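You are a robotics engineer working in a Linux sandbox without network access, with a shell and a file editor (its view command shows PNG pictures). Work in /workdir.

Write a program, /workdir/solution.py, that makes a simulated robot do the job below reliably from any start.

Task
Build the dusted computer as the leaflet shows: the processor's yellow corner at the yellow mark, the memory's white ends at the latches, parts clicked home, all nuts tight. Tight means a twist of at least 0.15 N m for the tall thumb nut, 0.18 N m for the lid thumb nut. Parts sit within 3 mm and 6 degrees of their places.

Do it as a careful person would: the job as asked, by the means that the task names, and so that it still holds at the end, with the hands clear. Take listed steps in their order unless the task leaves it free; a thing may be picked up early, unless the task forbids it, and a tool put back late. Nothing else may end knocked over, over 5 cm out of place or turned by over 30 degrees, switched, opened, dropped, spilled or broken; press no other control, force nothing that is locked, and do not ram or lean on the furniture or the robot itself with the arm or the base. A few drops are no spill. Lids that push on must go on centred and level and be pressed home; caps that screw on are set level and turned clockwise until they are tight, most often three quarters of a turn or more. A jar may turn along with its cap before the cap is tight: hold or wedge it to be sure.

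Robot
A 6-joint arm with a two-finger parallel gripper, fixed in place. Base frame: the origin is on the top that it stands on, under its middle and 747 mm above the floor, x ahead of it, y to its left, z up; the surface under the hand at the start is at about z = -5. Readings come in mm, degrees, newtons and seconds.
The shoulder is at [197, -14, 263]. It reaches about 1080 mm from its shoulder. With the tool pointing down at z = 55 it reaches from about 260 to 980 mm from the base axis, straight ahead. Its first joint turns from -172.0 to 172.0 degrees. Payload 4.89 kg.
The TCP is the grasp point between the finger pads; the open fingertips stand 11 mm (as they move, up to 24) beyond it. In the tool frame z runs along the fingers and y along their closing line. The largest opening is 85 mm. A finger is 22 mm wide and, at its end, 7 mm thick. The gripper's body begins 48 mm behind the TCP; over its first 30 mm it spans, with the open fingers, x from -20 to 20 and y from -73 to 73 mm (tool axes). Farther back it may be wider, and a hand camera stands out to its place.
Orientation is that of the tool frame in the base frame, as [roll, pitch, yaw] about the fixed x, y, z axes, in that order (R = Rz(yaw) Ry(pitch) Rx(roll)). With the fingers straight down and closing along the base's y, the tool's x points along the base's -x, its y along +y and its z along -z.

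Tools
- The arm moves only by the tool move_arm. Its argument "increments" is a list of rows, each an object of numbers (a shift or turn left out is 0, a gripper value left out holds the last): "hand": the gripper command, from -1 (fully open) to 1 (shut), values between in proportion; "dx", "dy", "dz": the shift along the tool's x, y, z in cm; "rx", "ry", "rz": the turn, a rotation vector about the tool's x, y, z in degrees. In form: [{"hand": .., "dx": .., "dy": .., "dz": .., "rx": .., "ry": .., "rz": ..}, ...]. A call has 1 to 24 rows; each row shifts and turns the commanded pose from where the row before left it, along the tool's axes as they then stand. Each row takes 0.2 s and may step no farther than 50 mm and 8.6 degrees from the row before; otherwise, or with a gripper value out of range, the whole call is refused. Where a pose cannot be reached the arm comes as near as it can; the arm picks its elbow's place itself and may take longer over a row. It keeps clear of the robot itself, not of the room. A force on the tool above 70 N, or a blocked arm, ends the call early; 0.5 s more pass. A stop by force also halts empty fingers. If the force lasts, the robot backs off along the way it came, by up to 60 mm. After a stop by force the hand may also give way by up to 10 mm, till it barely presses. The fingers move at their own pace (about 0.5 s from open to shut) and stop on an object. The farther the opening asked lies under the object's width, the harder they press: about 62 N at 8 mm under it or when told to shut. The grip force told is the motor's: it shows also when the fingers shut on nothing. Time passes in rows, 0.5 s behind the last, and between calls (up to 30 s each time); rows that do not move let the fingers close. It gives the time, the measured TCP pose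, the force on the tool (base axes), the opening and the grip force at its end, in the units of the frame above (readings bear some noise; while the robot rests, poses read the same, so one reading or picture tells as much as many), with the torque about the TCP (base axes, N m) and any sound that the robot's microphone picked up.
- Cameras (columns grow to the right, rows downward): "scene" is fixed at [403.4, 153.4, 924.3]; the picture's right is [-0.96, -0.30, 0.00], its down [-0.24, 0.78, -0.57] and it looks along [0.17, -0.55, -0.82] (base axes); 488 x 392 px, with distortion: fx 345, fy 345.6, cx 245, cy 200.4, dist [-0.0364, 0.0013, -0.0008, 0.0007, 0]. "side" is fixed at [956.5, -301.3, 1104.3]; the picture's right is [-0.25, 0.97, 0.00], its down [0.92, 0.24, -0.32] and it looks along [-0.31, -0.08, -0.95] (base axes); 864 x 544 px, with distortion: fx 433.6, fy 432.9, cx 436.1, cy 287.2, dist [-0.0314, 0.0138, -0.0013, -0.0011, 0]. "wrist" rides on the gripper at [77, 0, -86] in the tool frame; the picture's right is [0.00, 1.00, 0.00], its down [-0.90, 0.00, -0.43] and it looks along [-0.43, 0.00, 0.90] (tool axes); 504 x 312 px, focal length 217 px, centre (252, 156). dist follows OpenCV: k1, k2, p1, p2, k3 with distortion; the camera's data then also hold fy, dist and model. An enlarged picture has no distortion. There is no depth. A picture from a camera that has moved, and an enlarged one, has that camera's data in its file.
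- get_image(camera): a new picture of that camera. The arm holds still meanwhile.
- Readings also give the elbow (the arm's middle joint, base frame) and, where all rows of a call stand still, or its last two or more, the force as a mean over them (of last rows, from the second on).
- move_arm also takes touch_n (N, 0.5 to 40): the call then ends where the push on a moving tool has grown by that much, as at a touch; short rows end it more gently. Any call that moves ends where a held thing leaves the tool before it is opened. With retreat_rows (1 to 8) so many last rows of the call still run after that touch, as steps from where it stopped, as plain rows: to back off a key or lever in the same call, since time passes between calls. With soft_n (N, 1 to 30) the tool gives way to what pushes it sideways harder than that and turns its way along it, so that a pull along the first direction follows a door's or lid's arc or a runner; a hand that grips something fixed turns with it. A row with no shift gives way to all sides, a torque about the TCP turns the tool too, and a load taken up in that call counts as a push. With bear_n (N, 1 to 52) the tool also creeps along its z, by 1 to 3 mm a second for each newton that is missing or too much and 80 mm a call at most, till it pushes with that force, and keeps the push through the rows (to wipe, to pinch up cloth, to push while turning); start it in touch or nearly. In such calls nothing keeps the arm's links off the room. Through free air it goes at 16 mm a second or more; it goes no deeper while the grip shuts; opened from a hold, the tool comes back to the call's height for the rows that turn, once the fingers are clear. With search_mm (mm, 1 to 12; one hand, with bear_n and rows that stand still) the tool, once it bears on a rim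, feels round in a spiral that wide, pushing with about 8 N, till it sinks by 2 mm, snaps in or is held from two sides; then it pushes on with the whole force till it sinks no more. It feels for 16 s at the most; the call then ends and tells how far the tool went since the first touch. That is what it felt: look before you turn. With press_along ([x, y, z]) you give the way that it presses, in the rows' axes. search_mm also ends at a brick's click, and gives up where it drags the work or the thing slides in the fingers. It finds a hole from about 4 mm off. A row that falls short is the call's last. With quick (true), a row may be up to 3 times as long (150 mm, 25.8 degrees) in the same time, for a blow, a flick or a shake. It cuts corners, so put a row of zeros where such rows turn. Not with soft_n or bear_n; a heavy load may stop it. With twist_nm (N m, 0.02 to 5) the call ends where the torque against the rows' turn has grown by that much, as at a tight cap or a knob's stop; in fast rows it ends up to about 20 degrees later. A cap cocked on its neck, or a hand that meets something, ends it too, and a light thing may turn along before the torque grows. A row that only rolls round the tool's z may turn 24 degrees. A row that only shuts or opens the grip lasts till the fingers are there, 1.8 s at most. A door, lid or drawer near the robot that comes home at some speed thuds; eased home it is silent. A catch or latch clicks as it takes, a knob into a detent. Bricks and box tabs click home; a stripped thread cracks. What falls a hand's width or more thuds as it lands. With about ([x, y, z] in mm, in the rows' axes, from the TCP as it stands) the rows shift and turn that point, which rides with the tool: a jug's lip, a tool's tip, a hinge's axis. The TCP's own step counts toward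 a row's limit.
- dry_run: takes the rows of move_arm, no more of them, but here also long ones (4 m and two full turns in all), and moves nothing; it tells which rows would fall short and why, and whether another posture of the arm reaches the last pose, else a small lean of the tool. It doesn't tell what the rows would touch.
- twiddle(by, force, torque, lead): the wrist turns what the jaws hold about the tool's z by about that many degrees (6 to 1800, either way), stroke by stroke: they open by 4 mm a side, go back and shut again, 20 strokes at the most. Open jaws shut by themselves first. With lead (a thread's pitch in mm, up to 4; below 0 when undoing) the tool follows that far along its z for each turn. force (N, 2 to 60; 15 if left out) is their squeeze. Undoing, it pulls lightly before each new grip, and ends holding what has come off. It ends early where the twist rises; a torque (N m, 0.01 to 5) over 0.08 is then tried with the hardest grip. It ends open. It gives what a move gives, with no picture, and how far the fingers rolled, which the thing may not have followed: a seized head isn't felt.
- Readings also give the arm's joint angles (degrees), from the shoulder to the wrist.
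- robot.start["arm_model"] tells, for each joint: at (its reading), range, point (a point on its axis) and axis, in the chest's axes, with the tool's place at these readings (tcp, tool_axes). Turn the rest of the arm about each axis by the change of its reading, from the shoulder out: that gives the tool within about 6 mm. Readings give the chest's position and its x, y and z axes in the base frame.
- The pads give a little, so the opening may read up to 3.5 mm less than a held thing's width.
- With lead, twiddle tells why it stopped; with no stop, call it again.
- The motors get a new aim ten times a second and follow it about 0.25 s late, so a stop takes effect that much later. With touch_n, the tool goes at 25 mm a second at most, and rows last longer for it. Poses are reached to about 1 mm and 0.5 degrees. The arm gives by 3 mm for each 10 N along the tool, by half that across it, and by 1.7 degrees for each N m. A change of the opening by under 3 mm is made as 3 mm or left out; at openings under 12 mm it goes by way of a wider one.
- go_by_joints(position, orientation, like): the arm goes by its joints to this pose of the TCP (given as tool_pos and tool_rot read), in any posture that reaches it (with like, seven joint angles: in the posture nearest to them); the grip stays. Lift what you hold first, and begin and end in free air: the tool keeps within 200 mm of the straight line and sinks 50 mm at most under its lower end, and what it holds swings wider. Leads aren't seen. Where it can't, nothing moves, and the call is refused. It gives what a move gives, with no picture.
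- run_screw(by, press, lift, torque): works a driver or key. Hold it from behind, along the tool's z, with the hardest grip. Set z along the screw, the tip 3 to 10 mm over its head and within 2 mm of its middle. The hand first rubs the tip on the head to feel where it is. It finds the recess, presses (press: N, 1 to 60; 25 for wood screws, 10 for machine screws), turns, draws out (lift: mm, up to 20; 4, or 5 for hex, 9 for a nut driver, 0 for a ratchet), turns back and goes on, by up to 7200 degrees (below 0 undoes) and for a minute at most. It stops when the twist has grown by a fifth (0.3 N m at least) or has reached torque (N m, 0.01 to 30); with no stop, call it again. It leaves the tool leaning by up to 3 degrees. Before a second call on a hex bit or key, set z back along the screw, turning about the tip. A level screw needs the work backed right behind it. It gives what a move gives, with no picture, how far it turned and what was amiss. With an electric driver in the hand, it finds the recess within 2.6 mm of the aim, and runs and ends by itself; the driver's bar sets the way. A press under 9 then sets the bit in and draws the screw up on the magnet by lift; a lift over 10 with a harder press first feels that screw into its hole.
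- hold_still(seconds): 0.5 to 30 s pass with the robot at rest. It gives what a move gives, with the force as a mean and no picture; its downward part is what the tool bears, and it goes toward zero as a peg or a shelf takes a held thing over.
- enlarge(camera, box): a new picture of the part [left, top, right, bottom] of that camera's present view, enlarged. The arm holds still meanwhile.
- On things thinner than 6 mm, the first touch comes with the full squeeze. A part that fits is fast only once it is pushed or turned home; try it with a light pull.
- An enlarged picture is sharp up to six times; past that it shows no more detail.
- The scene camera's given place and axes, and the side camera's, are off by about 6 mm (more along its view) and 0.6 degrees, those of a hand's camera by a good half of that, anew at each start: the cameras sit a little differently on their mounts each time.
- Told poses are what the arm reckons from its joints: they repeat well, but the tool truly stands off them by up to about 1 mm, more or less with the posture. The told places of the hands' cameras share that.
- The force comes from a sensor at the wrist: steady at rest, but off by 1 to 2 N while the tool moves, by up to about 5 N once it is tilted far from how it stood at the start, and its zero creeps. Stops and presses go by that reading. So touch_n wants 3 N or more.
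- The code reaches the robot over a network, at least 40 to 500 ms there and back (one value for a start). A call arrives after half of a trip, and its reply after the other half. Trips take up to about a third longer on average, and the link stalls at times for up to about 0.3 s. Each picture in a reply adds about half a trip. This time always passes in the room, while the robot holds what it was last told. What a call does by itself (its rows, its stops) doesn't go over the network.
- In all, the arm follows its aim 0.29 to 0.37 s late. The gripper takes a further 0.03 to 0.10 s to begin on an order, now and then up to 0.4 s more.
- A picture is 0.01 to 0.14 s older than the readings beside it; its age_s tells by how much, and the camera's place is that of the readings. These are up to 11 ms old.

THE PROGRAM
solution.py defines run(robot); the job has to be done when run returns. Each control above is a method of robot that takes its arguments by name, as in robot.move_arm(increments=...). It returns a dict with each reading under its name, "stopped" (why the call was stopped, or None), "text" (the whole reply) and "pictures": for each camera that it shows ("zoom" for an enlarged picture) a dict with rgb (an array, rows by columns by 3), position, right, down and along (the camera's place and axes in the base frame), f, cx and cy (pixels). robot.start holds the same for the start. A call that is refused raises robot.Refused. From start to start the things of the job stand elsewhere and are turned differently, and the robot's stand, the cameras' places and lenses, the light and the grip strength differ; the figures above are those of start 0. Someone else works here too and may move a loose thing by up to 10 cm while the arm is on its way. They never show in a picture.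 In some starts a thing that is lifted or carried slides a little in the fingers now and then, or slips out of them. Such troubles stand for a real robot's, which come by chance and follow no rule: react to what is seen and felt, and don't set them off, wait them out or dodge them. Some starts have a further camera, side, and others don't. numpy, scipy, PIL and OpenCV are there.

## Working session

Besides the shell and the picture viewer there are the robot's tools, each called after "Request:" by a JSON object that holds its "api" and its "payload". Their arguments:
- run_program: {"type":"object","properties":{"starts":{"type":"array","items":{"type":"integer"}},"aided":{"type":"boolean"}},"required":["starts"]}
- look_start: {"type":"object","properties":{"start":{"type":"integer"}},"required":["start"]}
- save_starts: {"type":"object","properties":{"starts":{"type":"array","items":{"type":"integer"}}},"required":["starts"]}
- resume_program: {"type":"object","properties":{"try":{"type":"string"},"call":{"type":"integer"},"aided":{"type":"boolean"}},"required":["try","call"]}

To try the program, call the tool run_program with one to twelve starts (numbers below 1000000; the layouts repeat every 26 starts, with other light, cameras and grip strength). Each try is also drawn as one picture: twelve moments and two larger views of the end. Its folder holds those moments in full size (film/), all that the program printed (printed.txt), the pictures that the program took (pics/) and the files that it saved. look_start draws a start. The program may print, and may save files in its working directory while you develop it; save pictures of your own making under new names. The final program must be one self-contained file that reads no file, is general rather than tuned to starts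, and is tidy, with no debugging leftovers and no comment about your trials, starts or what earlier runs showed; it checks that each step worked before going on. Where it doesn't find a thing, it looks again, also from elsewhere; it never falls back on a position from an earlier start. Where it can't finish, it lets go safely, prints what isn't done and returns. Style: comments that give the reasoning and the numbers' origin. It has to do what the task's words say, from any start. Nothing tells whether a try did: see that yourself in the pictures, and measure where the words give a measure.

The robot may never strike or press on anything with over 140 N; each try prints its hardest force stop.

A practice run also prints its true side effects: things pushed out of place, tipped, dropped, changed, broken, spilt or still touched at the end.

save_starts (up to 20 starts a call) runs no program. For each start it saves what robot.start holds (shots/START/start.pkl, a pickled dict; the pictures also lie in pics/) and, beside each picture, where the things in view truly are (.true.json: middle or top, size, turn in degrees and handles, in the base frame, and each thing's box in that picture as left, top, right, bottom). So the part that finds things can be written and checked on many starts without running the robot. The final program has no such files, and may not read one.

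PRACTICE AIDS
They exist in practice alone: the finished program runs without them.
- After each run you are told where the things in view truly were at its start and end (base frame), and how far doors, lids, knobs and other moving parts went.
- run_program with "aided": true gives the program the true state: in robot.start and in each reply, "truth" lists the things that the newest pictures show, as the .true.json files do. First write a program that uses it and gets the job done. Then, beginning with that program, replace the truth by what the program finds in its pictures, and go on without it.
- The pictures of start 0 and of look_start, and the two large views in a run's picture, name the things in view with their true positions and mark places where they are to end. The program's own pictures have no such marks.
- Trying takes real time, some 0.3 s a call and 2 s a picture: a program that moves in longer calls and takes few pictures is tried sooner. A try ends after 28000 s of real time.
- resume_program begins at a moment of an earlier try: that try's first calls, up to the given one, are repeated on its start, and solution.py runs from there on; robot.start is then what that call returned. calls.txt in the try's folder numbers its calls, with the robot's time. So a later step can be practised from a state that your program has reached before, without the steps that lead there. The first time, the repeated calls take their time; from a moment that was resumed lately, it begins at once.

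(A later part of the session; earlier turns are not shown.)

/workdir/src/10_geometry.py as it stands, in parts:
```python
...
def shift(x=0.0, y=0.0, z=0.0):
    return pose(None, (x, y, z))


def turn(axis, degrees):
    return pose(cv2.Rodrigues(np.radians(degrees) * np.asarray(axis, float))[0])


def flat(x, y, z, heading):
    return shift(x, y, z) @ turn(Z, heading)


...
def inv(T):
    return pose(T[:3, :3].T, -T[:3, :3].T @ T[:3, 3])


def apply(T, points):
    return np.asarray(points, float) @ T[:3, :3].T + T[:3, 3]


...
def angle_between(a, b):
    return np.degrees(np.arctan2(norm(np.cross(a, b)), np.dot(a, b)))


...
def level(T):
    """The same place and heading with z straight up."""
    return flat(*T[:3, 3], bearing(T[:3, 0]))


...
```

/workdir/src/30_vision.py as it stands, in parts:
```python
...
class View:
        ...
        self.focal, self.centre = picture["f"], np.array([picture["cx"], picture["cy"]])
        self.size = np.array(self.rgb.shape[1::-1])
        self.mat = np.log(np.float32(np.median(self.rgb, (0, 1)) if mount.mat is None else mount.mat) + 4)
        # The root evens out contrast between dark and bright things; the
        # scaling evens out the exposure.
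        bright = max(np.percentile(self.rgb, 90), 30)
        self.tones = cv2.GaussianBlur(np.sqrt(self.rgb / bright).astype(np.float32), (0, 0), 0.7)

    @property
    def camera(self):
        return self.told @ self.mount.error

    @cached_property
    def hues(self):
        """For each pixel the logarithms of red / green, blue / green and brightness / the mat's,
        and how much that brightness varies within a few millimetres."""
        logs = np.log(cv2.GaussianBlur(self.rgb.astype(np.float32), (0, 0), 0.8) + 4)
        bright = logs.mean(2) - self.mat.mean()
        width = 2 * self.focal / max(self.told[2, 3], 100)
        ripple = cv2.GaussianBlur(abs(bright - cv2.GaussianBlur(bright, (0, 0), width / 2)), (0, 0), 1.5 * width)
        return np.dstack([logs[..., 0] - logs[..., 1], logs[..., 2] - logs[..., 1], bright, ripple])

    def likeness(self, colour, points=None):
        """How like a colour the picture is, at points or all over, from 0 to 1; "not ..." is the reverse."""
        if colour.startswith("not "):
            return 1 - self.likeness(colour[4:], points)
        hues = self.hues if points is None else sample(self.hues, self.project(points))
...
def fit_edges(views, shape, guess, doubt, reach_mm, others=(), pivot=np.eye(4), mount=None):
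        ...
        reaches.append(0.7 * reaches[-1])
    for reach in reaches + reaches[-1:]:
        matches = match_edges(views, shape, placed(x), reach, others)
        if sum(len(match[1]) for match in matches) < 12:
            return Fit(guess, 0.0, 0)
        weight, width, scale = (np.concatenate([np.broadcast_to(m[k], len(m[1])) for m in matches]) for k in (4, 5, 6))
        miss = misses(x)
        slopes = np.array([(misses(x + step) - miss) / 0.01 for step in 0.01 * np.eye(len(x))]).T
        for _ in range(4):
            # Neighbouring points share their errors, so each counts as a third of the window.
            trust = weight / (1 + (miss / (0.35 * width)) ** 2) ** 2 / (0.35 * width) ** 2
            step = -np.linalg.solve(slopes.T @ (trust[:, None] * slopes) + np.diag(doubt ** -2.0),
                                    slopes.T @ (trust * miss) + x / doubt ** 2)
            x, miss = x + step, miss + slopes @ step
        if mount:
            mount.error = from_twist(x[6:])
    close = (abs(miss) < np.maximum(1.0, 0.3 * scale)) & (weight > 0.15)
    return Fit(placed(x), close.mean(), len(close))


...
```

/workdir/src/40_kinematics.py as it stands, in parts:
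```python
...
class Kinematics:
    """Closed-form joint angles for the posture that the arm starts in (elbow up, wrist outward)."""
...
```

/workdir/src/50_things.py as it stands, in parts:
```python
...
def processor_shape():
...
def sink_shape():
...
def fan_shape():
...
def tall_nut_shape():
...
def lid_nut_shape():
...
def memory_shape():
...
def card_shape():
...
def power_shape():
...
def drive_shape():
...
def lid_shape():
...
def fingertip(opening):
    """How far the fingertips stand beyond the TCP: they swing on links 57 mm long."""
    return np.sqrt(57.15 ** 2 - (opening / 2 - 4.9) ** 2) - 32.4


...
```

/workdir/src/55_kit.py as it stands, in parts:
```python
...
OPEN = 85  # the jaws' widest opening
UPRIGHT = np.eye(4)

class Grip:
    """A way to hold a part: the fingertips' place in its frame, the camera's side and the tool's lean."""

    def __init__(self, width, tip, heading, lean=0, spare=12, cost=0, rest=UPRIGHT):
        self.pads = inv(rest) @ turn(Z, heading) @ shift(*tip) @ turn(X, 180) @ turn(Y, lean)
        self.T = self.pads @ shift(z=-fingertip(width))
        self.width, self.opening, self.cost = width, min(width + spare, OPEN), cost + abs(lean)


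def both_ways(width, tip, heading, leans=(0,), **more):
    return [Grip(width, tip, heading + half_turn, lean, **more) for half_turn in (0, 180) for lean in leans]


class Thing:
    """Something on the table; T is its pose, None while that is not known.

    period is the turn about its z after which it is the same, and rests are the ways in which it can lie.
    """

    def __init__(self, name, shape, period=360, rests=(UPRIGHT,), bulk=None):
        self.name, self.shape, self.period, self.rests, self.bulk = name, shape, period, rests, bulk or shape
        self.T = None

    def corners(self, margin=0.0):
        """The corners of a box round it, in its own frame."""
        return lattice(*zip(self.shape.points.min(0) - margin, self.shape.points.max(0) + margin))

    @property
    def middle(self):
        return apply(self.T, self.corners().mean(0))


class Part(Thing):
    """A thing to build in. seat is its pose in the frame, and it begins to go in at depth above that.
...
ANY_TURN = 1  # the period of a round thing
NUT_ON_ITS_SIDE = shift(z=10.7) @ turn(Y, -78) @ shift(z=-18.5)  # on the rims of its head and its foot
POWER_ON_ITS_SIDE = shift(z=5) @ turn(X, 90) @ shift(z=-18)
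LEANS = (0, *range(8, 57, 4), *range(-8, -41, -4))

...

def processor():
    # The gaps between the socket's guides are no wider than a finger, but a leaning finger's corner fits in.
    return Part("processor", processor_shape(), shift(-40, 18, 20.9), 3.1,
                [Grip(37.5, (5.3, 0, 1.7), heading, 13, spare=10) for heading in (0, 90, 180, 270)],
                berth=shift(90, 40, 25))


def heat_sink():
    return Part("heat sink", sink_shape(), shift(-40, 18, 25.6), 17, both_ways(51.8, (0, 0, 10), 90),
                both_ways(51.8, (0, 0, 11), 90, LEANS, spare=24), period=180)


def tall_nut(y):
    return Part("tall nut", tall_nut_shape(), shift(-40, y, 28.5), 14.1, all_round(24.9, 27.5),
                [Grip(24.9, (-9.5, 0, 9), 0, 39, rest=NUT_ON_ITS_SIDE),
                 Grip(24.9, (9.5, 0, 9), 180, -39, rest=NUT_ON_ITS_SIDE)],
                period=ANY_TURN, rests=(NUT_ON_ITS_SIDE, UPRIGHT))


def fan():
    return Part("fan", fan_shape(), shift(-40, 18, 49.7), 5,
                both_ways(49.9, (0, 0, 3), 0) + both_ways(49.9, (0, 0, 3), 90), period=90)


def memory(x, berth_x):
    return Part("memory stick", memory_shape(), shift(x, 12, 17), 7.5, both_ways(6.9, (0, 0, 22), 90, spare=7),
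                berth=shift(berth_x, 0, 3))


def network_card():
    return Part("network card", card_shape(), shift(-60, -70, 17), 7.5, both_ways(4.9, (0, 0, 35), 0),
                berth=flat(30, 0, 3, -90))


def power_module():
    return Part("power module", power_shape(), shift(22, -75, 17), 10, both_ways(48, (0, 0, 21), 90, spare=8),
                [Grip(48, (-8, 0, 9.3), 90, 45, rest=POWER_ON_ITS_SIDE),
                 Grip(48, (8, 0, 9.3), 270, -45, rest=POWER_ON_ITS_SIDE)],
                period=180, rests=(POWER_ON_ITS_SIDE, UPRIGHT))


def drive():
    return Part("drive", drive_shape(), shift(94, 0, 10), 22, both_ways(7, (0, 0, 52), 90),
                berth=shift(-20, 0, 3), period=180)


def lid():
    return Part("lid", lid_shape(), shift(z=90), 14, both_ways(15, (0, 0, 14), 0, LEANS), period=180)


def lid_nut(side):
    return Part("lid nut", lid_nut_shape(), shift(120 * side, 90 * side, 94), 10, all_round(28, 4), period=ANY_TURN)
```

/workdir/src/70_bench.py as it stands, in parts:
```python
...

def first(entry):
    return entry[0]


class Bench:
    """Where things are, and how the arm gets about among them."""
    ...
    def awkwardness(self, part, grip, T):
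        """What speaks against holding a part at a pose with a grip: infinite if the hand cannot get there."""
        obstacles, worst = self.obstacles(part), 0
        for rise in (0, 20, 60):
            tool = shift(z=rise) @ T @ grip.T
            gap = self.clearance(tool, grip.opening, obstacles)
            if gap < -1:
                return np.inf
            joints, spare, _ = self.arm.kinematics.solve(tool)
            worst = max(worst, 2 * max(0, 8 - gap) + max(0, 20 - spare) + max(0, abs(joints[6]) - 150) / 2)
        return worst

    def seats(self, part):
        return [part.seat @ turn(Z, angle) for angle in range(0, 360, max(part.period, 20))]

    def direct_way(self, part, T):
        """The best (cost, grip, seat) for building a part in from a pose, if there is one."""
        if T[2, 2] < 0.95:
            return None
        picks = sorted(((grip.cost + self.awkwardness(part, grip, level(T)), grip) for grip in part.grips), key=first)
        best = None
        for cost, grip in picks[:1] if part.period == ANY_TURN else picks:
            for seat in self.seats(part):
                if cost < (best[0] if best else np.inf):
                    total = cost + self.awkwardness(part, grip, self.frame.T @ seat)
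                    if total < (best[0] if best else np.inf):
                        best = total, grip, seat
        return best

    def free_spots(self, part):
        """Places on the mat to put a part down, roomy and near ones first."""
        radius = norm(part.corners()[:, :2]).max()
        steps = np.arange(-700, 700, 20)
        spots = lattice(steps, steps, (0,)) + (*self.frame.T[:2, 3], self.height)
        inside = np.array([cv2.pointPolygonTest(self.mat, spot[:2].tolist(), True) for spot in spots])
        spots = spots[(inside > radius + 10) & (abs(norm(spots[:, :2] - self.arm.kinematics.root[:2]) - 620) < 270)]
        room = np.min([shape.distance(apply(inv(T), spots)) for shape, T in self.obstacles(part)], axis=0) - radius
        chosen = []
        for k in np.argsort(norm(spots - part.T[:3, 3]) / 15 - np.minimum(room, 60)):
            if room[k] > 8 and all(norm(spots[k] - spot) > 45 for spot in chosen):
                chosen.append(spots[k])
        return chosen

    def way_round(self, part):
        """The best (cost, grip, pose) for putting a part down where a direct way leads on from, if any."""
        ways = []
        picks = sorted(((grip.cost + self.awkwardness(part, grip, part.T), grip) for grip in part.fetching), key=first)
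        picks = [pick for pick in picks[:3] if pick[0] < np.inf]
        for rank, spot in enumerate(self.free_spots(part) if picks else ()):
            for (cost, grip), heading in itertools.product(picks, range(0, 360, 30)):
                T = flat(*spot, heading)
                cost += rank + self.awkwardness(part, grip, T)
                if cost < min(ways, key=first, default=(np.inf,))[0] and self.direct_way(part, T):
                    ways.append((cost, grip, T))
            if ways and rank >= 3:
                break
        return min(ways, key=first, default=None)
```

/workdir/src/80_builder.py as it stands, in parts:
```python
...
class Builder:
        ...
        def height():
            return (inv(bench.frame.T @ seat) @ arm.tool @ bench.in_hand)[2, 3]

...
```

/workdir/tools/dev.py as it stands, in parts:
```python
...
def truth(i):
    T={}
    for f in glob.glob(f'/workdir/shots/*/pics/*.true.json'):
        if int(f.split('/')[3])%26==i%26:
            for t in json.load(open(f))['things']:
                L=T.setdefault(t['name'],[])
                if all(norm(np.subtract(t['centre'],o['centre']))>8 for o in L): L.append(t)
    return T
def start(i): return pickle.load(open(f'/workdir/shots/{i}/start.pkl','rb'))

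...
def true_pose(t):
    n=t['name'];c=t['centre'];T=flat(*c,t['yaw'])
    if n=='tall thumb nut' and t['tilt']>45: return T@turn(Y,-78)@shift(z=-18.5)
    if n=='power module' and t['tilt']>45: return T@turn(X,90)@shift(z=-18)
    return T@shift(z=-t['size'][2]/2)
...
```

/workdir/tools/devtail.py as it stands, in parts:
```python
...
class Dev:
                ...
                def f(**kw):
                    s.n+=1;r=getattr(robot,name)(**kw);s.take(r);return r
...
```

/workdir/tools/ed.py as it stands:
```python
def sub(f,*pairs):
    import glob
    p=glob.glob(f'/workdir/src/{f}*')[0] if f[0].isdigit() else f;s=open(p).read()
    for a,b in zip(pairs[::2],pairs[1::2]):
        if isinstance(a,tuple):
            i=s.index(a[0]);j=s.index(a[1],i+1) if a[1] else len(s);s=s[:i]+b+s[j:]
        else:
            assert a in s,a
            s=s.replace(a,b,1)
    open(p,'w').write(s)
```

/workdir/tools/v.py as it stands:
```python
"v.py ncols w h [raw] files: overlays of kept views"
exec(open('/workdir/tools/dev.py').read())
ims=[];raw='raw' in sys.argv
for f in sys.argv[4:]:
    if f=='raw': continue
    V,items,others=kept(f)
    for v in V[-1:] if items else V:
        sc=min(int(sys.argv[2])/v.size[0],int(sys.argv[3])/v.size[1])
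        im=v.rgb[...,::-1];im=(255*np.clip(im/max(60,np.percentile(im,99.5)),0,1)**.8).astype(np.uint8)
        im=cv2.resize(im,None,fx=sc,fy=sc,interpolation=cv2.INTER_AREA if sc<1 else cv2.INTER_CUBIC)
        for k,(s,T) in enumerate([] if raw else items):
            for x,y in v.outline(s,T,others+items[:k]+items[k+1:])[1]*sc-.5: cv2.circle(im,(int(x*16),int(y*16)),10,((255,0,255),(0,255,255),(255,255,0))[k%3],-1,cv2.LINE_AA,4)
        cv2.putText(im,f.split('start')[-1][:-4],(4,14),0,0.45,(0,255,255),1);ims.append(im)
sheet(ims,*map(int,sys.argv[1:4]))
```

```bash
cd /workdir && bash tools/lg '== proc' 100
```

```text
92 ===== processor real 68
92 way 21.18 <0.1 0 24.2|180.0 -13.0 0> <-40.0 18.0 20.9|0 0 0>
93   . move_ 13 t90 <407.6 84.6 119.9|179.8 -13.1 6.1> F [0.5 -0.2 -0.3] w 85.2 0
94   . move_ 1 t92 <407.6 84.6 119.9|179.8 -13.2 6.1> F [0.5 -0.4 -0.5] w 48.0 0.1
97 refit processor <289.4 -173.9 20.1|0 0 132.9> sup 0.89 364 merit 0.78 err [-0.56 0.14 0.61] by [-0.27 -0.84 0.09 0 0 0.02]
98   . move_ 1 t95 <407.6 84.6 119.8|179.8 -13.2 6.0> F [0.4 -0.3 -0.3] w 48.0 0.1
99   . move_ 5 touch_n=6 t98 <407.5 85.1 71.5|179.8 -13.2 6.1> F [0.4 -0.2 0.2] w 48.0 0
102 refit processor <289.5 -173.9 19.8|0 0 132.9> sup 0.9 734 merit 0.73 err [-0.55 0.08 0.31] by [0.02 -0.07 -0.32 0.01 0 0]
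103   . move_ 6 touch_n=5 t102 <407.4 85.2 49.2|180.0 -12.8 6.0> F [0.1 -0.1 0.2] w 48.0 0
107   . move_ 1 t105 <407.3 85.3 49.4|179.9 -12.7 6.0> F [-0.1 0.5 3.3] w 37.2 61.2
110 refit processor <289.5 -174.3 19.6|0.2 0.5 132.6> sup 0.95 329 merit 0.22 err [-0.48 -0.25 0.07] by [-0.21 -0.05 0.71 0.01 -0.59 0.38]
111   . move_ 5 t108 <407.1 85.4 49.5|0.1 -0.1 6.1> F [0.6 -0.4 -0.5] w 37.2 61.4
112   . move_ 19 t113 <-39.9 17.5 53.2|-0.1 -0.2 0.1> F [0.4 0.1 -0.1] w 37.2 61.2
119 refit processor <611.8 -491.1 48.0|0.1 0.4 126.7> sup 0.99 327 merit 0.18 err [-0.18 -0.04 -0.52] by [-0.11 0.02 0.56 0.04 -0.59 0.35]
119 refit processor <611.7 -490.7 48.2|0 -2.4 126.8> sup 0.91 327 merit 0.16 err [-0.23 0.19 -0.35] by [-0.03 0.11 0.21 -0.02 2.18 0.22]
119 refit frame <602.1 -448.5 -5.0|0 0 126.9> sup 0.92 227 merit 0.7 err [0.05 0.48 0.03] by [-0.04 -0.22 0.06 0 0 0.03]
120   . move_ 6 touch_n=4 t119 <-40.5 17.6 28.0|0.1 0.3 0.1> F [0.2 0 -0.3] w 37.2 61.1
127 refit processor <611.7 -491.3 22.7|0.2 0.8 126.8> sup 0.99 327 merit 0.12 err [-0.29 -0.23 -0.75] by [-0.11 -0.03 0.6 0 -0.54 0.22]
127 refit processor <611.6 -491.0 22.8|0.2 -1.7 126.7> sup 0.91 327 merit 0.11 err [-0.34 -0.05 -0.66] by [-0.07 0.05 0.34 -0.01 1.96 0.33]
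127 refit frame <601.9 -448.7 -5.0|0 0 126.9> sup 0.91 118 merit 0.26 err [-0.08 0.34 -0.01] by [-0.04 0.19 -0.04 0 0 0.01]
128   . move_ 3 t124 <-40.1 17.4 27.0|0.1 0.2 0.1> F [0.4 0.1 -0.2] w 37.2 61.0
129   . move_ 3 t125 <-39.7 17.9 26.6|-0.1 -0.2 0.1> F [0.6 -0.2 -0.5] w 37.2 61.2
130   . move_ 9 touch_n=3.5 t128 <-40.0 17.8 21.1|0 -0.2 0.1> F [0.5 -0.9 0.7] w 37.2 61.3 stopped in row 9: TOUCH
130 height 0.23
134   . move_ 1 t131 <-39.2 17.5 45.6|179.8 -12.9 0.1> F [0.1 -0.2 -0.3] w 47.6 0
135   . move_ 7 touch_n=5 t134 <-39.1 17.8 96.2|179.8 -12.9 0.1> F [0.7 0.1 -0.6] w 47.6 0.1
136   . move_ 1 t135 <-39.1 17.8 96.0|179.8 -12.9 0.1> F [0.4 0.1 -0.5] w 85.2 0.1
139 refit processor <611.2 -491.4 16.0|0 0.4 126.7> sup 0.88 332 merit 0.62 err [-0.86 0.63 0.46] by [0.28 0.27 0.07 0.04 0.41 -0.2]
139 ===== heat sink real 105
139 way 0 <0 0 30.8|180.0 0 90.0> <-40.0 18.0 25.6|0 0 0>
140   . move_ 12 t140 <-25.6 -206.0 100.0|179.8 -0.2 90.6> F [-0.2 -0.3 0.2] w 85.2 0.1
141   . move_ 1 t141 <-25.5 -206.1 100.1|179.9 -0.2 90.6> F [0 -0.2 0.1] w 64.4 0.1
144 refit heat sink <782.0 -344.8 -5.3|0 0 127.7> sup 0.86 496 merit 0.78 err [0 0.23 -0.27] by [0.16 0.31 -0.24 0.02 -0.01 0.16]
145   . move_ 1 t144 <-25.5 -206.1 100.1|179.9 -0.2 90.6> F [-0.1 -0.1 0.4] w 64.4 0.1
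146   . move_ 5 touch_n=6 t147 <-25.7 -206.4 52.4|179.9 -0.2 90.6> F [0.1 0.1 0.4] w 64.4 0.1
149 refit heat sink <782.2 -344.7 -5.4|0 0 127.6> sup 0.81 945 merit 0.74 err [0.17 0.26 -0.4] by [0.18 0.03 -0.13 0.02 -0.01 -0.04]
150   . move_ 3 t150 <-25.1 -206.4 52.1|179.9 -0.2 90.6> F [0 -0.1 0.1] w 64.4 0.1
151   . move_ 6 touch_n=5 t152 <-24.8 -206.3 30.4|-179.8 0 90.6> F [0 -0.1 0.5] w 64.4 0
155   . move_ 1 t156 <-24.8 -206.3 30.5|-179.7 0 90.6> F [-1.1 -0.9 3.0] w 52.0 61.2
158 refit heat sink <782.3 -344.6 -5.0|0 0 127.4> sup 0.75 392 merit 0.63 err [0.25 0.41 0.02] by [-0.04 0.26 -0.22 -0.02 0.01 0.27]
159   . move_ 5 t159 <-24.7 -206.8 23.9|0 -0.1 0.5> F [-0.3 -0.2 -1.0] w 52.0 61.1
160   . move_ 10 t162 <-40.5 18.2 72.2|-0.3 0.1 0> F [0.1 -0.2 -0.6] w 52.0 61.6
167 refit heat sink <611.8 -491.8 67.2|-0.2 0 127.0> sup 0.87 392 merit 0.55 err [-0.21 0.15 -0.75] by [0.13 0.02 -0.11 0 0.06 -0.14]
167 refit frame <602.1 -448.8 -5.2|0 0 126.9> sup 0.91 472 merit 0.71 err [0.08 0.23 -0.17] by [-0.17 -0.05 -0.17 0 0 -0.02]
168   . move_ 6 touch_n=4 t168 <-40.0 17.9 46.2|-0.2 0.1 0.1> F [0.1 0 -0.4] w 52.0 61.6
175 refit heat sink <611.6 -491.8 41.2|-0.2 0 127.1> sup 0.85 392 merit 0.48 err [-0.46 0.16 -0.83] by [0.01 0.04 -0.04 -0.03 -0.07 -0.03]
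175 refit frame <601.9 -448.8 -5.2|0 0 126.9> sup 0.93 440 merit 0.64 err [-0.09 0.2 -0.18] by [0.08 0.16 -0.01 0 -0.01 -0.02]
176   . move_ 3 t173 <-40.3 17.8 45.3|0.1 0 0.2> F [0.1 -0.1 -0.4] w 52.0 61.4
177   . move_ 3 t174 <-40.3 17.8 45.1|0.1 0 0.2> F [0.1 -0.1 -0.7] w 52.0 61.2
178   . move_ 3 t176 <-40.0 18.6 45.9|0.1 0 0.2> F [0.2 0.1 -0.6] w 52.0 61.4
179   . move_ 3 t177 <-39.9 18.5 45.7|0.1 0 0.2> F [0.3 0.2 -0.7] w 52.0 61.6
180   . move_ 3 t179 <-40.0 18.4 45.3|0.1 0 -0.3> F [0 -0.3 -0.7] w 52.0 61.4
181   . move_ 3 t181 <-40.0 18.4 45.4|0.1 0 -0.2> F [-0.1 -0.4 -0.5] w 52.0 60.9
182   . move_ 3 t182 <-40.3 17.5 45.6|0.1 0 -0.2> F [0.1 0.4 -0.8] w 52.0 61.2
183   . move_ 3 t184 <-40.0 17.9 45.4|0.1 0 -0.2> F [0.1 -0.1 -0.6] w 52.0 61.5
184   . move_ 23 touch_n=3.5 t189 <-40.2 18.0 25.6|0.1 0 -0.2> F [0.4 -0.2 0.9] w 52.0 61.2 stopped in row 23: TOUCH
184 height -0.05
186   . move_ 1 t191 <-40.2 18.0 56.1|-179.7 -0.1 89.7> F [0.3 -0.1 0.7] w 64.0 0.1
187   . move_ 7 touch_n=5 t194 <-39.4 17.7 105.8|-179.7 -0.1 89.7> F [0.1 -0.1 -0.1] w 64.0 0.1
188   . move_ 1 t195 <-39.5 17.6 105.9|-179.7 -0.1 90.2> F [0.1 0.1 -0.1] w 84.8 0.1
191 refit heat sink <611.8 -491.7 20.7|-0.2 0.2 126.6> sup 0.84 443 merit 0.64 err [-0.27 0.34 -0.33] by [-0.23 -0.2 0.26 -0.23 0.19 -0.3]
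191 ===== tall nut real 145
191 fetch 46.23 <11.6 0 46.3|180.0 39.0 0> <641.9 -208.8 -5.0|0 0 30.0>
192   . move_ 17 t202 <229.3 -178.8 97.6|179.6 -39.1 -8.2> F [1.1 0.1 -0.9] w 84.8 0
193   . move_ 1 t203 <229.2 -178.9 97.8|179.6 -38.9 -8.1> F [1.1 0.4 -0.7] w 36.8 0
196 refit tall nut <589.8 -120.3 2.1|0 -78.0 117.3> sup 0.96 214 merit 0.86 err [0.07 0.64 -0.04] by [-0.03 0.03 0.29 0 0 -0.86]
197   . move_ 1 t206 <229.2 -178.9 97.8|179.6 -38.9 -8.1> F [1.2 0.2 -1.0] w 36.8 0.1
198   . move_ 5 touch_n=6 t209 <227.6 -180.4 50.5|-179.8 -39.0 -9.5> F [1.2 -0.1 -1.0] w 36.8 0.1
201 refit tall nut <589.9 -120.3 1.1|0 -78.0 117.0> sup 0.9 429 merit 0.81 err [0.1 0.61 -1.03] by [0.1 0.01 -0.99 0 0 -0.23]
202   . move_ 3 t212 <227.3 -180.2 49.4|-179.8 -38.6 -10.0> F [1.4 0 -0.9] w 36.8 0.1
203   . move_ 3 t214 <227.2 -180.1 49.0|179.9 -39.1 -10.1> F [1.4 0 -0.9] w 36.8 0.1
204   . move_ 3 t215 <227.8 -180.3 48.9|-179.9 -39.0 -10.2> F [1.3 -0.1 -1.0] w 36.8 0.1
205   . move_ 6 touch_n=5 t217 <227.8 -180.2 27.1|-179.9 -39.1 -9.7> F [1.4 0 -0.7] w 36.8 0
209   . move_ 1 t220 <227.7 -180.2 27.2|-179.9 -39.0 -9.7> F [1.8 -0.5 -0.6] w 24.8 62.4
212 refit tall nut <589.7 -120.6 2.2|-1.6 -77.9 119.0> sup 0.98 183 merit 0.82 err [-0.02 0.36 0.1] by [0.6 0.05 -0.67 0.03 -0.08 -0.57]
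213   . move_ 5 t224 <269.7 -187.2 32.0|-1.6 -77.9 -7.8> F [1.0 -0.1 -1.9] w 24.8 61.5
214   . move_ 19 t228 <167.8 -176.2 25.7|-0.1 0 -96.9> F [0.4 -0.8 -1.8] w 24.8 61.4
217 refit tall nut <641.9 -209.0 20.4|0 0 29.9> sup 0.98 182 merit 0.68 err [-0.12 0 -0.09] by [-0.07 0.04 0.12 0 -0.01 0.04]
218   . move_ 5 touch_n=4 t232 <167.5 -175.6 5.3|-0.1 0 -97.0> F [0.2 -0.8 -1.7] w 24.8 61.9
219   . move_ 10 touch_n=3 t234 <167.7 -175.7 -0.1|-0.1 0 -97.0> F [0.4 -0.6 -0.3] w 24.8 61.0 stopped in row 9: TOUCH
220   . move_ 1 t236 <166.4 -186.4 46.2|179.8 38.9 -97.6> F [0.5 -0.8 -1.2] w 36.8 0
221   . move_ 5 t238 <166.2 -186.5 86.4|179.7 38.9 -97.6> F [0.8 -0.7 -1.1] w 36.8 0
221 ===== fetched real 172
221 way 0 <0 0 51.7|180.0 0 0> <-40.0 -26.0 28.5|0 0 80.0>
222   . move_ 6 t240 <167.8 -176.2 121.6|179.7 0.2 -96.9> F [0.1 -0.1 0.2] w 36.8 0.1
223   . move_ 1 t241 <167.8 -176.0 121.5|179.7 0.2 -96.9> F [0.4 0.1 0.5] w 36.8 0.1
226 refit tall nut <641.7 -209.2 -4.7|0 0 29.8> sup 0.91 170 merit 0.69 err [-0.34 0.85 -0.23] by [-0.2 0.06 0.3 0 0.01 -0.01]
227   . move_ 1 t244 <167.8 -176.0 121.5|179.7 0.2 -96.9> F [0.6 -0.2 0.2] w 36.8 0
228   . move_ 5 touch_n=6 t247 <167.5 -175.3 74.1|-179.8 0.1 -96.9> F [0.4 0 0.4] w 36.8 0.1
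231 refit tall nut <641.5 -209.2 -5.1|0 0 29.8> sup 0.91 355 merit 0.74 err [-0.45 0.81 -0.58] by [-0.11 -0.04 -0.35 0 0 -0.04]
232   . move_ 3 t250 <167.5 -175.3 74.2|-179.8 0.1 -97.3> F [0.1 0.1 0.4] w 36.8 0
233   . move_ 6 touch_n=5 t252 <168.2 -175.7 51.8|-179.8 0.1 -97.3> F [-0.1 0.3 0.4] w 36.8 0.2
237   . move_ 1 t255 <168.3 -175.7 51.9|-179.9 -0.2 -97.0> F [0.3 0.1 1.2] w 24.8 61.5
240 refit tall nut <641.5 -208.7 -4.8|0.1 0.1 29.8> sup 0.88 156 merit 0.57 err [-0.41 0.3 -0.26] by [0.4 -0.38 -0.07 0 -0.1 0]
241   . move_ 5 t258 <167.9 -175.5 24.6|0.1 0.1 -97.1> F [0.4 0.4 -0.5] w 24.8 61.2
242   . move_ 24 t264 <-26.5 -41.9 69.6|0.2 0.3 65.8> F [0.3 0.3 -0.4] w 24.8 61.4
243   . move_ 2 t266 <-39.9 -25.7 73.0|0.1 -0.2 80.1> F [0.5 0.1 -0.5] w 24.8 62.0
250 refit tall nut <646.6 -465.2 67.9|-0.2 0.1 -153.0> sup 0.99 156 merit 0.35 err [-0.38 -0.32 0.44] by [0.08 0.08 -0.1 -0.32 -0.12 -0.05]
250 refit frame <602.1 -448.8 -5.0|0 0 126.8> sup 0.91 324 merit 0.8 err [0.13 0.22 -0.04] by [-0.19 0.09 0.14 -0.01 0 -0.03]
251   . move_ 6 touch_n=4 t271 <-39.7 -26.9 46.7|-0.2 0.1 80.2> F [0 0 -0.3] w 24.8 61.9
```

```bash
cd /workdir && W=600 bash tools/lg '^251 ' 200 | grep -E -A1 'height|twidd|====' | grep -v '^--'; R=$(bash tools/l); ls $R | grep -E 'built|_in' | tail -4;  python3 tools/v.py 4 450 560 $(ls $R*built* $R*_in.* | sort| tail -4)
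```

```text
267 height 4.16
268   . move_ 4 bear_n=5 press_along=[-0.01 0.01 1.0] t293 <-40.0 -26.0 32.7|-0.3 0.1 80.2> F [-1.2 1.8 4.3] w 24.8 61.3
269   . twidd 0 by=1800 force=30 torque=0.25 lead=1.0 t363 <-39.9 -25.6 30.4|-0.7 0.4 -149.4> F [0.1 0 0.5] w 37.6 0 fingers rolled: 1130.0 strokes: 7
270   . twidd 0 by=1800 force=30 torque=0.25 lead=1.0 t427 <-39.4 -26.9 29.1|0.4 0.3 -149.2> F [0.1 -0.1 0.6] w 37.6 0.1 fingers rolled: 900.0 strokes: 6
271   . twidd 0 by=1800 force=30 torque=0.25 lead=1.0 t500 <-39.4 -27.8 27.6|-1.3 -0.2 -31.1> F [0.4 0.1 0.7] w 37.2 0.1 fingers rolled: 817.0 strokes: 7 stopped: the twist at the wrist rose to the torque asked for
275   . move_ 1 t503 <-39.4 -26.6 79.3|179.3 -0.7 -31.1> F [0.1 0 0.2] w 37.2 0.1
280 ===== tall nut real 381
280 fetch 46.23 <11.6 0 46.3|180.0 39.0 0> <602.2 -188.4 -5.0|0 0 30.0>
307 ===== fetched real 405
307 way 0 <0 0 51.7|180.0 0 0> <-40.0 62.0 28.5|0 0 80.0>
347 height 4.33
348   . move_ 4 bear_n=5 press_along=[-0.01 0 1.0] t592 <-40.0 62.5 32.8|0 -0.1 80.0> F [-0.9 1.6 4.3] w 24.8 61.6
349   . twidd 0 by=1800 force=30 torque=0.25 lead=1.0 t644 <-39.1 62.1 31.6|1.3 0.4 -57.2> F [0.2 -0.3 0.2] w 37.6 0 fingers rolled: 713.0 strokes: 6 stopped: the twist at the wrist rose to the torque asked for
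353   . move_ 1 t647 <-40.0 61.5 83.7|-178.8 0 -57.3> F [0.5 -0.3 0] w 37.6 0
358 ===== fan real 493
358 Traceback (most recent call last):
v0274_in.pkl
v0280_built.pkl
v0352_in.pkl
v0358_built.pkl
```

View /workdir/out/m.png

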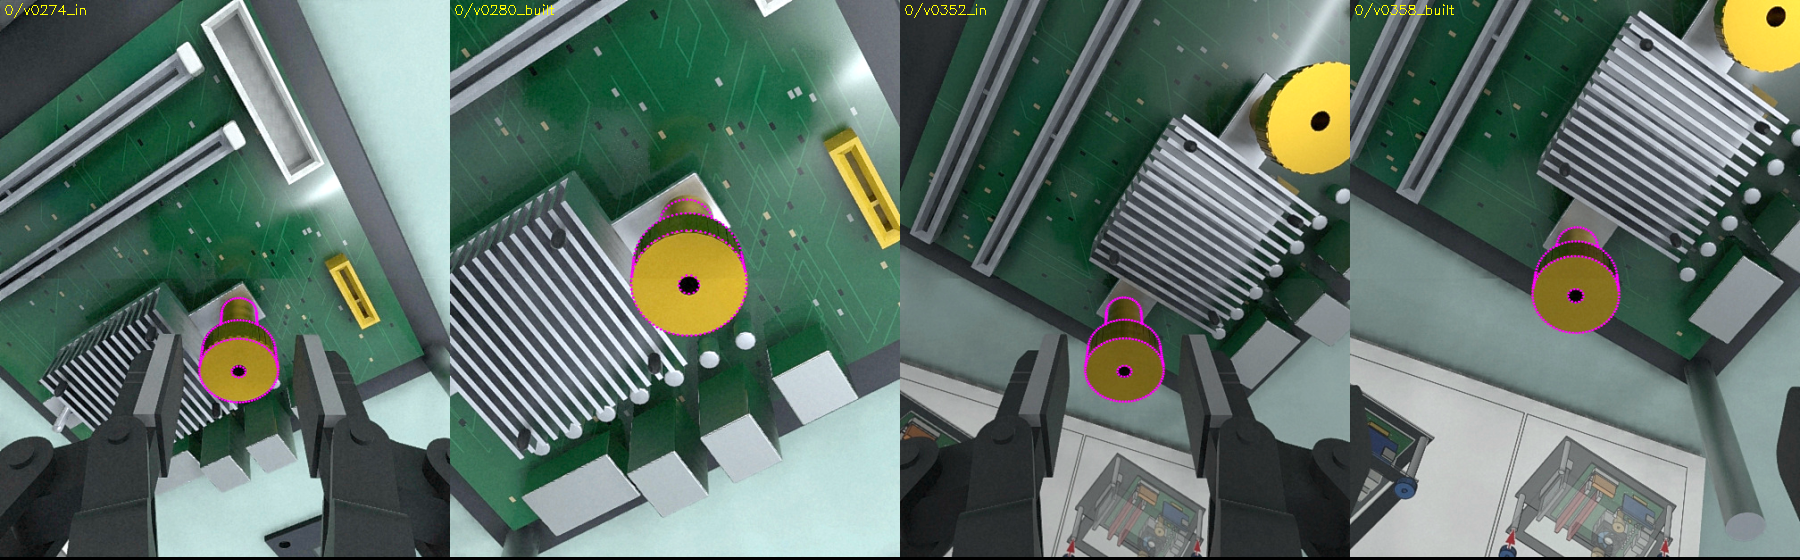

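```bash
cd /workdir
python3 - <<'E'
exec(open('/workdir/tools/ed.py').read())
sub('55',('def both_ways','\n\nclass Thing'),'''def both_ways(width, height, heading, leans=(0,), **more):
    """Grips across the middle, with the camera on either side and the fingers' lowest corner at a height."""
    return [Grip(width, (0, 0, height + 11 * abs(np.sin(np.radians(lean)))), heading + half_turn, lean, **more)
            for half_turn in (0, 180) for lean in leans]
''','both_ways(51.8, (0, 0, 10), 90),\n                both_ways(51.8, (0, 0, 11), 90, LEANS, spare=24)','both_ways(51.8, 8, 90, LEANS),\n                both_ways(51.8, 8, 90, LEANS)',
'both_ways(49.9, (0, 0, 3), 0) + both_ways(49.9, (0, 0, 3), 90)','both_ways(49.9, 2.5, 0, LEANS) + both_ways(49.9, 2.5, 90, LEANS),both_ways(49.9, 2.5, 0, LEANS) + both_ways(49.9, 2.5, 90, LEANS)',
'(0, 0, 22)','22','(0, 0, 35)','35','(0, 0, 21)','21','(0, 0, 52)','52','both_ways(15, (0, 0, 14), 0, LEANS)','both_ways(15, 8, 0, LEANS) + both_ways(78, 8, 90, LEANS, cost=40)','range(8, 57, 4), *range(-8, -41, -4)','range(8, 73, 4), *range(-8, -45, -4)')
E
cat > tools/feas.py <<'E'
exec(open('/workdir/tools/dev.py').read())
N={'frame':'computer frame','holder':'parts holder','tall nut':'tall thumb nut','fan':'cooling fan','drive':'solid state drive','lid':'window lid','lid nut':'lid thumb nut'}
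class A: pass
def world(i):
    a=A();a.kinematics=Kinematics(start(0));a.opening=85
    parts=[processor(),heat_sink(),tall_nut(-26),tall_nut(62),fan(),memory(18,-104),memory(44,-64),network_card(),power_module(),drive(),lid(),lid_nut(1),lid_nut(-1)]
    b=Bench(a,parts);T=truth(i)
    for t in (b.frame,b.holder,b.leaflet,*parts):
        L=T.get(N.get(t.name,t.name))
        if getattr(t,'berth',None) is not None: t.T=None if b.holder.T is None else b.holder.T@t.berth
        elif L: t.T=true_pose(L.pop())
    b.height=b.frame.T[2,3]-.5
    b.mat=cv2.convexHull(np.float32(np.vstack([apply(t.T,t.corners(5))[:,:2] for t in (b.frame,b.holder,b.leaflet,*parts) if t.T is not None])))
    return b
if __name__=='__main__':
  for i in range(26):
    b=world(i);o=[];t0=time.time()
    for p in b.parts:
        if p.T is not None:
            w=b.direct_way(p,p.T);k=''
            if not w: w=b.way_round(p);k='via'
            if not w: o.append(p.name.upper()+' NONE')
            elif w[0]>(60 if k and p.name in('tall nut','power module') else 35) or k and p.name in('fan','heat sink','lid'): o.append(f'{p.name} {k}{w[1].cost:.0f}/{w[0]:.0f}')
        p.T=b.frame.T@p.seat;p.built=True
    print(i,'%.0fs'%(time.time()-t0),'; '.join(o))
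E
python3 tools/feas.py
```

```text
0 3s fan 32/37; lid 40/42
1 1s TALL NUT NONE; POWER MODULE NONE; lid 84/99
2 2s TALL NUT NONE; POWER MODULE NONE; lid 76/85
3 3s HEAT SINK NONE; POWER MODULE NONE; lid 36/36
4 3s lid 40/43
5 3s 
6 3s POWER MODULE NONE
7 2s HEAT SINK NONE; POWER MODULE NONE; lid 40/47
8 2s TALL NUT NONE; POWER MODULE NONE
9 2s TALL NUT NONE
10 2s LID NUT NONE
11 3s lid 36/37
12 2s TALL NUT NONE
13 1s HEAT SINK NONE; TALL NUT NONE; TALL NUT NONE; POWER MODULE NONE
14 2s heat sink 44/59; POWER MODULE NONE; lid 44/48
15 2s HEAT SINK NONE; lid 36/36
16 3s heat sink 40/41; lid 40/40
17 2s HEAT SINK NONE; TALL NUT NONE; LID NUT NONE
18 3s lid 36/36
19 3s lid 36/36
20 2s TALL NUT NONE; POWER MODULE NONE
21 2s POWER MODULE NONE
22 3s lid 36/36
23 3s heat sink 40/42
24 3s 
25 3s FAN NONE
```

```bash
cd /workdir && python3 - <<'E'
exec(open('/workdir/tools/ed.py').read())
sub('55',('class Grip','\n\nclass Thing'),'''class Grip:
    """A way to hold a part that lies in a rest. T is the tool's pose in the part's frame.

    The fingertips reach depth beyond a point of the lying part, but stay above floor.
    heading is the camera's side, and a lean tips the fingers that way.
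    """

    def __init__(self, width, point, heading, lean=0, depth=0, floor=1.8, spare=12, cost=0, rest=UPRIGHT):
        tool = flat(*point, heading) @ turn(X, 180) @ turn(Y, lean) @ shift(z=depth)
        tool[2, 3] = max(tool[2, 3], floor + 11 * abs(tool[2, 0]))
        self.T = inv(rest) @ tool @ shift(z=-fingertip(width))
        self.width, self.opening, self.cost, self.rest = width, min(width + spare, OPEN), cost, rest


def grips(width, point, headings, leans=(0,), **more):
    return [Grip(width, point, heading, lean, **more) for heading in headings for lean in leans]


ACROSS_X, ACROSS_Y, ALL_ROUND = (90, 270), (0, 180), range(0, 360, 20)
# Beyond 926 mm from its first joint, and close to it, the arm only gets there with the tool leaning.
LEANS = (0, *range(10, 71, 5), *range(-10, -51, -5))


def block_grips(width, height):
    """Fetching grips for a square block: also askew to its sides, where the arm has no other way."""
    return [grip for askew in (0, -7, 7, -14, 14, -21, 21)
            for grip in grips(width, (0, 0, height), np.arange(0, 360, 90) + askew, LEANS,
                              depth=4, spare=14 + abs(askew), cost=5 * abs(askew))]
''',("LEANS = (0, *range(8",None),'''

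def processor():
    # The gaps between the socket's guides are no wider than a finger, but a leaning finger's corner fits in.
    return Part("processor", processor_shape(), shift(-40, 18, 21), 3,
                [Grip(37.5, apply(turn(Z, heading), (5.3, 0, 0)), heading, 13, floor=-0.8, spare=10)
                 for heading in ACROSS_X + ACROSS_Y], berth=shift(90, 40, 25))


def heat_sink():
    return Part("heat sink", sink_shape(), shift(-40, 18, 25.6), 17, grips(51.8, (0, 0, 17), ACROSS_X, depth=8),
                block_grips(51.8, 15), period=180)


def tall_nut(y):
    lying = dict(depth=6, spare=10, rest=NUT_ON_ITS_SIDE)
    return Part("tall nut", tall_nut_shape(), shift(-40, y, 28.5), 14.1, grips(24.9, (0, 0, 27.5), ALL_ROUND),
                grips(24.9, (-12.7, 0, 13.4), ACROSS_Y, LEANS, **lying) + grips(14, (9, 0, 9), ACROSS_Y, **lying)
                + grips(24.9, (0, 0, 31), ALL_ROUND, LEANS[::2], depth=6),
                period=ANY_TURN, rests=(NUT_ON_ITS_SIDE, UPRIGHT))


def fan():
    return Part("fan", fan_shape(), shift(-40, 18, 49.7), 5, grips(49.9, (0, 0, 3), ACROSS_X + ACROSS_Y),
                block_grips(49.9, 7), period=90)


def memory(x, berth_x):
    return Part("memory stick", memory_shape(), shift(x, 12, 17), 7.5, grips(6.9, (0, 0, 22), ACROSS_X, spare=7),
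                berth=shift(berth_x, 0, 3))


def network_card():
    return Part("network card", card_shape(), shift(-60, -70, 17), 7.5, grips(4.9, (0, 0, 35), ACROSS_Y),
                berth=flat(30, 0, 3, -90))


def power_module():
    lying = dict(depth=3, spare=11, rest=POWER_ON_ITS_SIDE)
    return Part("power module", power_shape(), shift(22, -75, 17), 10, grips(48, (0, 0, 21), ACROSS_X, spare=8),
                grips(48, (0, -7, 6), ACROSS_X, LEANS, **lying) + grips(36, (0, 0, 5), ACROSS_Y, LEANS, **lying)
                + grips(48, (0, 0, 26), ACROSS_X, LEANS, depth=5), period=180, rests=(POWER_ON_ITS_SIDE, UPRIGHT))


def drive():
    return Part("drive", drive_shape(), shift(94, 0, 10), 22, grips(7, (0, 0, 52), ACROSS_X),
                berth=shift(-20, 0, 3), period=180)


def lid():
    handle = dict(point=(0, 0, 18), leans=LEANS, depth=8, floor=6.5)
    return Part("lid", lid_shape(), shift(z=90), 14,
                grips(15, headings=ACROSS_Y, spare=20, **handle) + grips(78, headings=ACROSS_X, cost=60, **handle)
                + grips(15, headings=(-6, 6, 174, 186), spare=20, cost=120, **handle), period=180)


def lid_nut(side):
    return Part("lid nut", lid_nut_shape(), shift(120 * side, 90 * side, 94), 10, grips(28, (0, 0, 4.5), ALL_ROUND),
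                grips(28, (0, 0, 10), ALL_ROUND, LEANS[::2], depth=6), period=ANY_TURN)
''','''    @property
    def middle''','''    @property
    def rest(self):
        return max(self.rests, key=lambda rest: rest[2, :3] @ self.T[2, :3])

    @property
    def lie(self):
        """Its pose without the slight tilt that a fit, or the play in a slot, gives it."""
        return level(self.T @ inv(self.rest)) @ self.rest

    @property
    def middle''')
sub('70',"        return worst\n","        return worst + angle_between(tool[:3, 2], -Z) ** 2 / 60\n",
('    def direct_way','    def free_spots'),'''    def picks(self, part, choice, T):
        """Those of some grips with which a part can be taken from a pose, as (cost, grip), best first."""
        costs = [(grip.cost + self.awkwardness(part, grip, T), grip)
                 for grip in choice if grip.rest[2, :3] @ T[2, :3] > 0.9]
        return sorted((entry for entry in costs if entry[0] < np.inf), key=first)

    def direct_way(self, part, T):
        """The best (cost, grip, seat) for building a part in from a pose, or NO_WAY."""
        best = NO_WAY
        for (cost, grip), seat in itertools.product(self.picks(part, part.grips, T)[:6], self.seats(part)):
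            if cost < best[0]:
                best = min(best, (cost + self.awkwardness(part, grip, self.frame.T @ seat), grip, seat), key=first)
        return best

''',('    def way_round',None),'''    def way_round(self, part):
        """The best (cost, grip, pose) for putting a part down where it is easier to take, or NO_WAY.

        It is stood upright if that can be done; else it is only moved to where there is room for that.
        """
        picks, spots = self.picks(part, part.fetching, part.lie)[:5], self.free_spots(part)[:8]
        for rest in (UPRIGHT, part.rest):
            ways = []
            for rank, spot in enumerate(spots):
                for (cost, grip), heading in itertools.product(picks, range(0, 360, 30)):
                    T = flat(*spot, heading) @ rest
                    ways.append((cost + 2 * rank + self.awkwardness(part, grip, T), grip, T))
                if rank >= 2 and sum(way[0] < np.inf for way in ways) > 20:
                    break
            for way in sorted(ways, key=first):
                if way[0] == np.inf:
                    break
                if self.direct_way(part, way[2]) is not NO_WAY if rest is UPRIGHT else self.can_right(part, way[2]):
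                    return way
        return NO_WAY

    def can_right(self, part, T):
        """Whether a lying part can be taken with the tool leaning towards its top."""
        return any(grip.T[2, 2] < -0.6 for _, grip in self.picks(part, part.fetching, T))
''',"\n\n\ndef first","\nNO_WAY = (np.inf, None, None)\n\n\ndef first")
sub('/workdir/tools/feas.py',("            w=b.direct_way","        p.T=b.frame"),'''            L=[]
            for _ in range(4):
                w=b.direct_way(p,p.lie)
                if w is not NO_WAY: L.append('%.0f'%w[0]);break
                w=b.way_round(p)
                if w is NO_WAY: L.append('NONE');break
                L.append('%.0f(%d:%.0f>%.0f)'%(w[0],w[1].cost,*[angle_between((T@w[1].T)[:3,2],-Z) for T in(p.T,w[2])]));p.T=w[2]
            if L[0]=='NONE' or len(L)>2 or int(L[0].split('(')[0])>(80 if p.name in('tall nut','power module') else 40 if p.name=='lid' else 28) or len(L)>1 and p.name not in('tall nut','power module'): o.append(p.name.split()[0]+' '+' '.join(L))
''')
E
python3 tools/feas.py
```

```text
0 23s tall 0(0:0>0) 0(0:0>0) 0(0:0>0) 0(0:0>0); tall 0(0:0>0) 81(0:10>68) 0; fan 45(0:30>30) 5; power 8(0:0>0) 11(0:0>0) 11(0:0>0) 11(0:0>0); lid 57
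1 19s heat NONE; tall 0(0:0>0) 81(0:10>68) 0; tall 0(0:0>0) 81(0:10>68) 0; power 8(0:0>0) 11(0:0>0) 11(0:0>0) 11(0:0>0); lid NONE
2 20s heat 26(0:25>25) 1; tall 0(0:0>0) 81(0:10>68) 0; power 8(0:0>0) 11(0:0>0) 11(0:0>0) 11(0:0>0); lid 116
3 16s heat 10(0:15>15) 1; tall 81(0:10>68) 0; power 10(0:0>0) 11(0:0>0) 11(0:0>0) 11(0:0>0); lid 45
4 17s heat 21(0:20>20) 1; power 10(0:0>0) 11(0:0>0) 11(0:0>0) 11(0:0>0); lid 61
5 24s heat 9(0:10>10) 1; tall 0(0:0>0) 81(0:10>68) 0; tall 0(0:0>0) 0(0:0>0) 0(0:0>0) 0(0:0>0); power 8(0:0>0) 11(0:0>0) 11(0:0>0) 11(0:0>0)
6 17s heat 3(0:10>10) 1; tall 0(0:0>0) 81(0:10>68) 0; power 54(0:30>30) 11(0:0>0) 11(0:0>0) 11(0:0>0)
7 17s heat NONE; tall 81(0:10>68) 0; tall 0(0:0>0) 81(0:10>68) 0; power 10(0:0>0) 11(0:0>0) 11(0:0>0) 11(0:0>0); lid 65
8 18s tall 0(0:0>0) 0(0:0>0) 0(0:0>0) 0(0:0>0); power 8(0:0>0) 11(0:0>0) 11(0:0>0) 11(0:0>0)
9 17s tall 0(0:0>0) 81(0:10>68) 0; tall 0(0:0>0) 81(0:10>68) 0; power 8(0:0>0) 11(0:0>0) 11(0:0>0) 11(0:0>0)
10 15s heat NONE; power 10(0:0>0) 11(0:0>0) 11(0:0>0) 11(0:0>0); lid 41; lid 19(0:10>10) 9
11 14s heat NONE; tall 81(0:10>68) 0; tall 81(0:10>68) 0; power 10(0:0>0) 11(0:0>0) 11(0:0>0) 11(0:0>0); lid 49
12 21s tall 5(0:0>0) 81(0:10>68) 0; tall 0(0:0>0) 0(0:0>0) 0(0:0>0) 0(0:0>0); power 10(0:0>0) 11(0:0>0) 11(0:0>0) 11(0:0>0)
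13 17s heat NONE; tall 0(0:0>0) 81(0:10>68) 0; tall 83(0:10>68) 0; power 10(0:0>0) 11(0:0>0) 11(0:0>0) 11(0:0>0)
14 19s heat 50(0:35>35) 1; tall 0(0:0>0) 81(0:10>68) 0; tall 0(0:0>0) 81(0:10>68) 0; power 10(0:0>0) 11(0:0>0) 11(0:0>0) 11(0:0>0); lid 68
15 17s heat 44(0:35>35) 1; tall 0(0:0>0) 81(0:10>68) 0; tall 0(0:0>0) 81(0:10>68) 0; power 10(0:0>0) 11(0:0>0) 11(0:0>0) 11(0:0>0); lid 43
16 21s heat 51(0:35>35) 1; tall 0(0:0>0) 0(0:0>0) 0(0:0>0) 0(0:0>0); tall 0(0:0>0) 81(0:10>68) 0; power 15(0:0>0) 11(0:0>0) 11(0:0>0) 11(0:0>0); lid 54
17 16s heat 56(0:35>35) 1; tall 81(0:10>68) 0; power 10(0:0>0) 11(0:0>0) 11(0:0>0) 11(0:0>0); lid 40(0:25>25) 9
18 18s tall 81(0:10>68) 0; tall 0(0:0>0) 0(0:0>0) 0(0:0>0) 0(0:0>0); power 10(0:0>0) 11(0:0>0) 11(0:0>0) 11(0:0>0); lid 43
19 16s tall 0(0:0>0) 81(0:10>68) 0; power 8(0:0>0) 11(0:0>0) 11(0:0>0) 11(0:0>0); lid 42
20 24s tall 0(0:0>0) 0(0:0>0) 0(0:0>0) 0(0:0>0); tall 6(0:10>10) 83(0:10>68) 0; power 8(0:0>0) 11(0:0>0) 11(0:0>0) 11(0:0>0)
21 25s heat 14(0:20>20) 1; tall 0(0:0>0) 0(0:0>0) 0(0:0>0) 0(0:0>0); tall 0(0:0>0) 0(0:0>0) 0(0:0>0) 0(0:0>0); power 10(0:0>0) 11(0:0>0) 11(0:0>0) 11(0:0>0)
22 21s tall 0(0:0>0) 0(0:0>0) 0(0:0>0) 0(0:0>0); power 10(0:0>0) 11(0:0>0) 11(0:0>0) 11(0:0>0); lid 45
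23 9s heat NONE; tall 0(0:0>0) 81(0:10>68) 0; power 97(0:20>70) 6
24 15s heat 3(0:10>10) 1; power 10(0:0>0) 11(0:0>0) 11(0:0>0) 11(0:0>0)
25 16s tall 0(0:0>0) 81(0:10>68) 0; tall 81(0:10>68) 0; fan 174(105:40>40) 5; power 10(0:0>0) 11(0:0>0) 11(0:0>0) 11(0:0>0)
```

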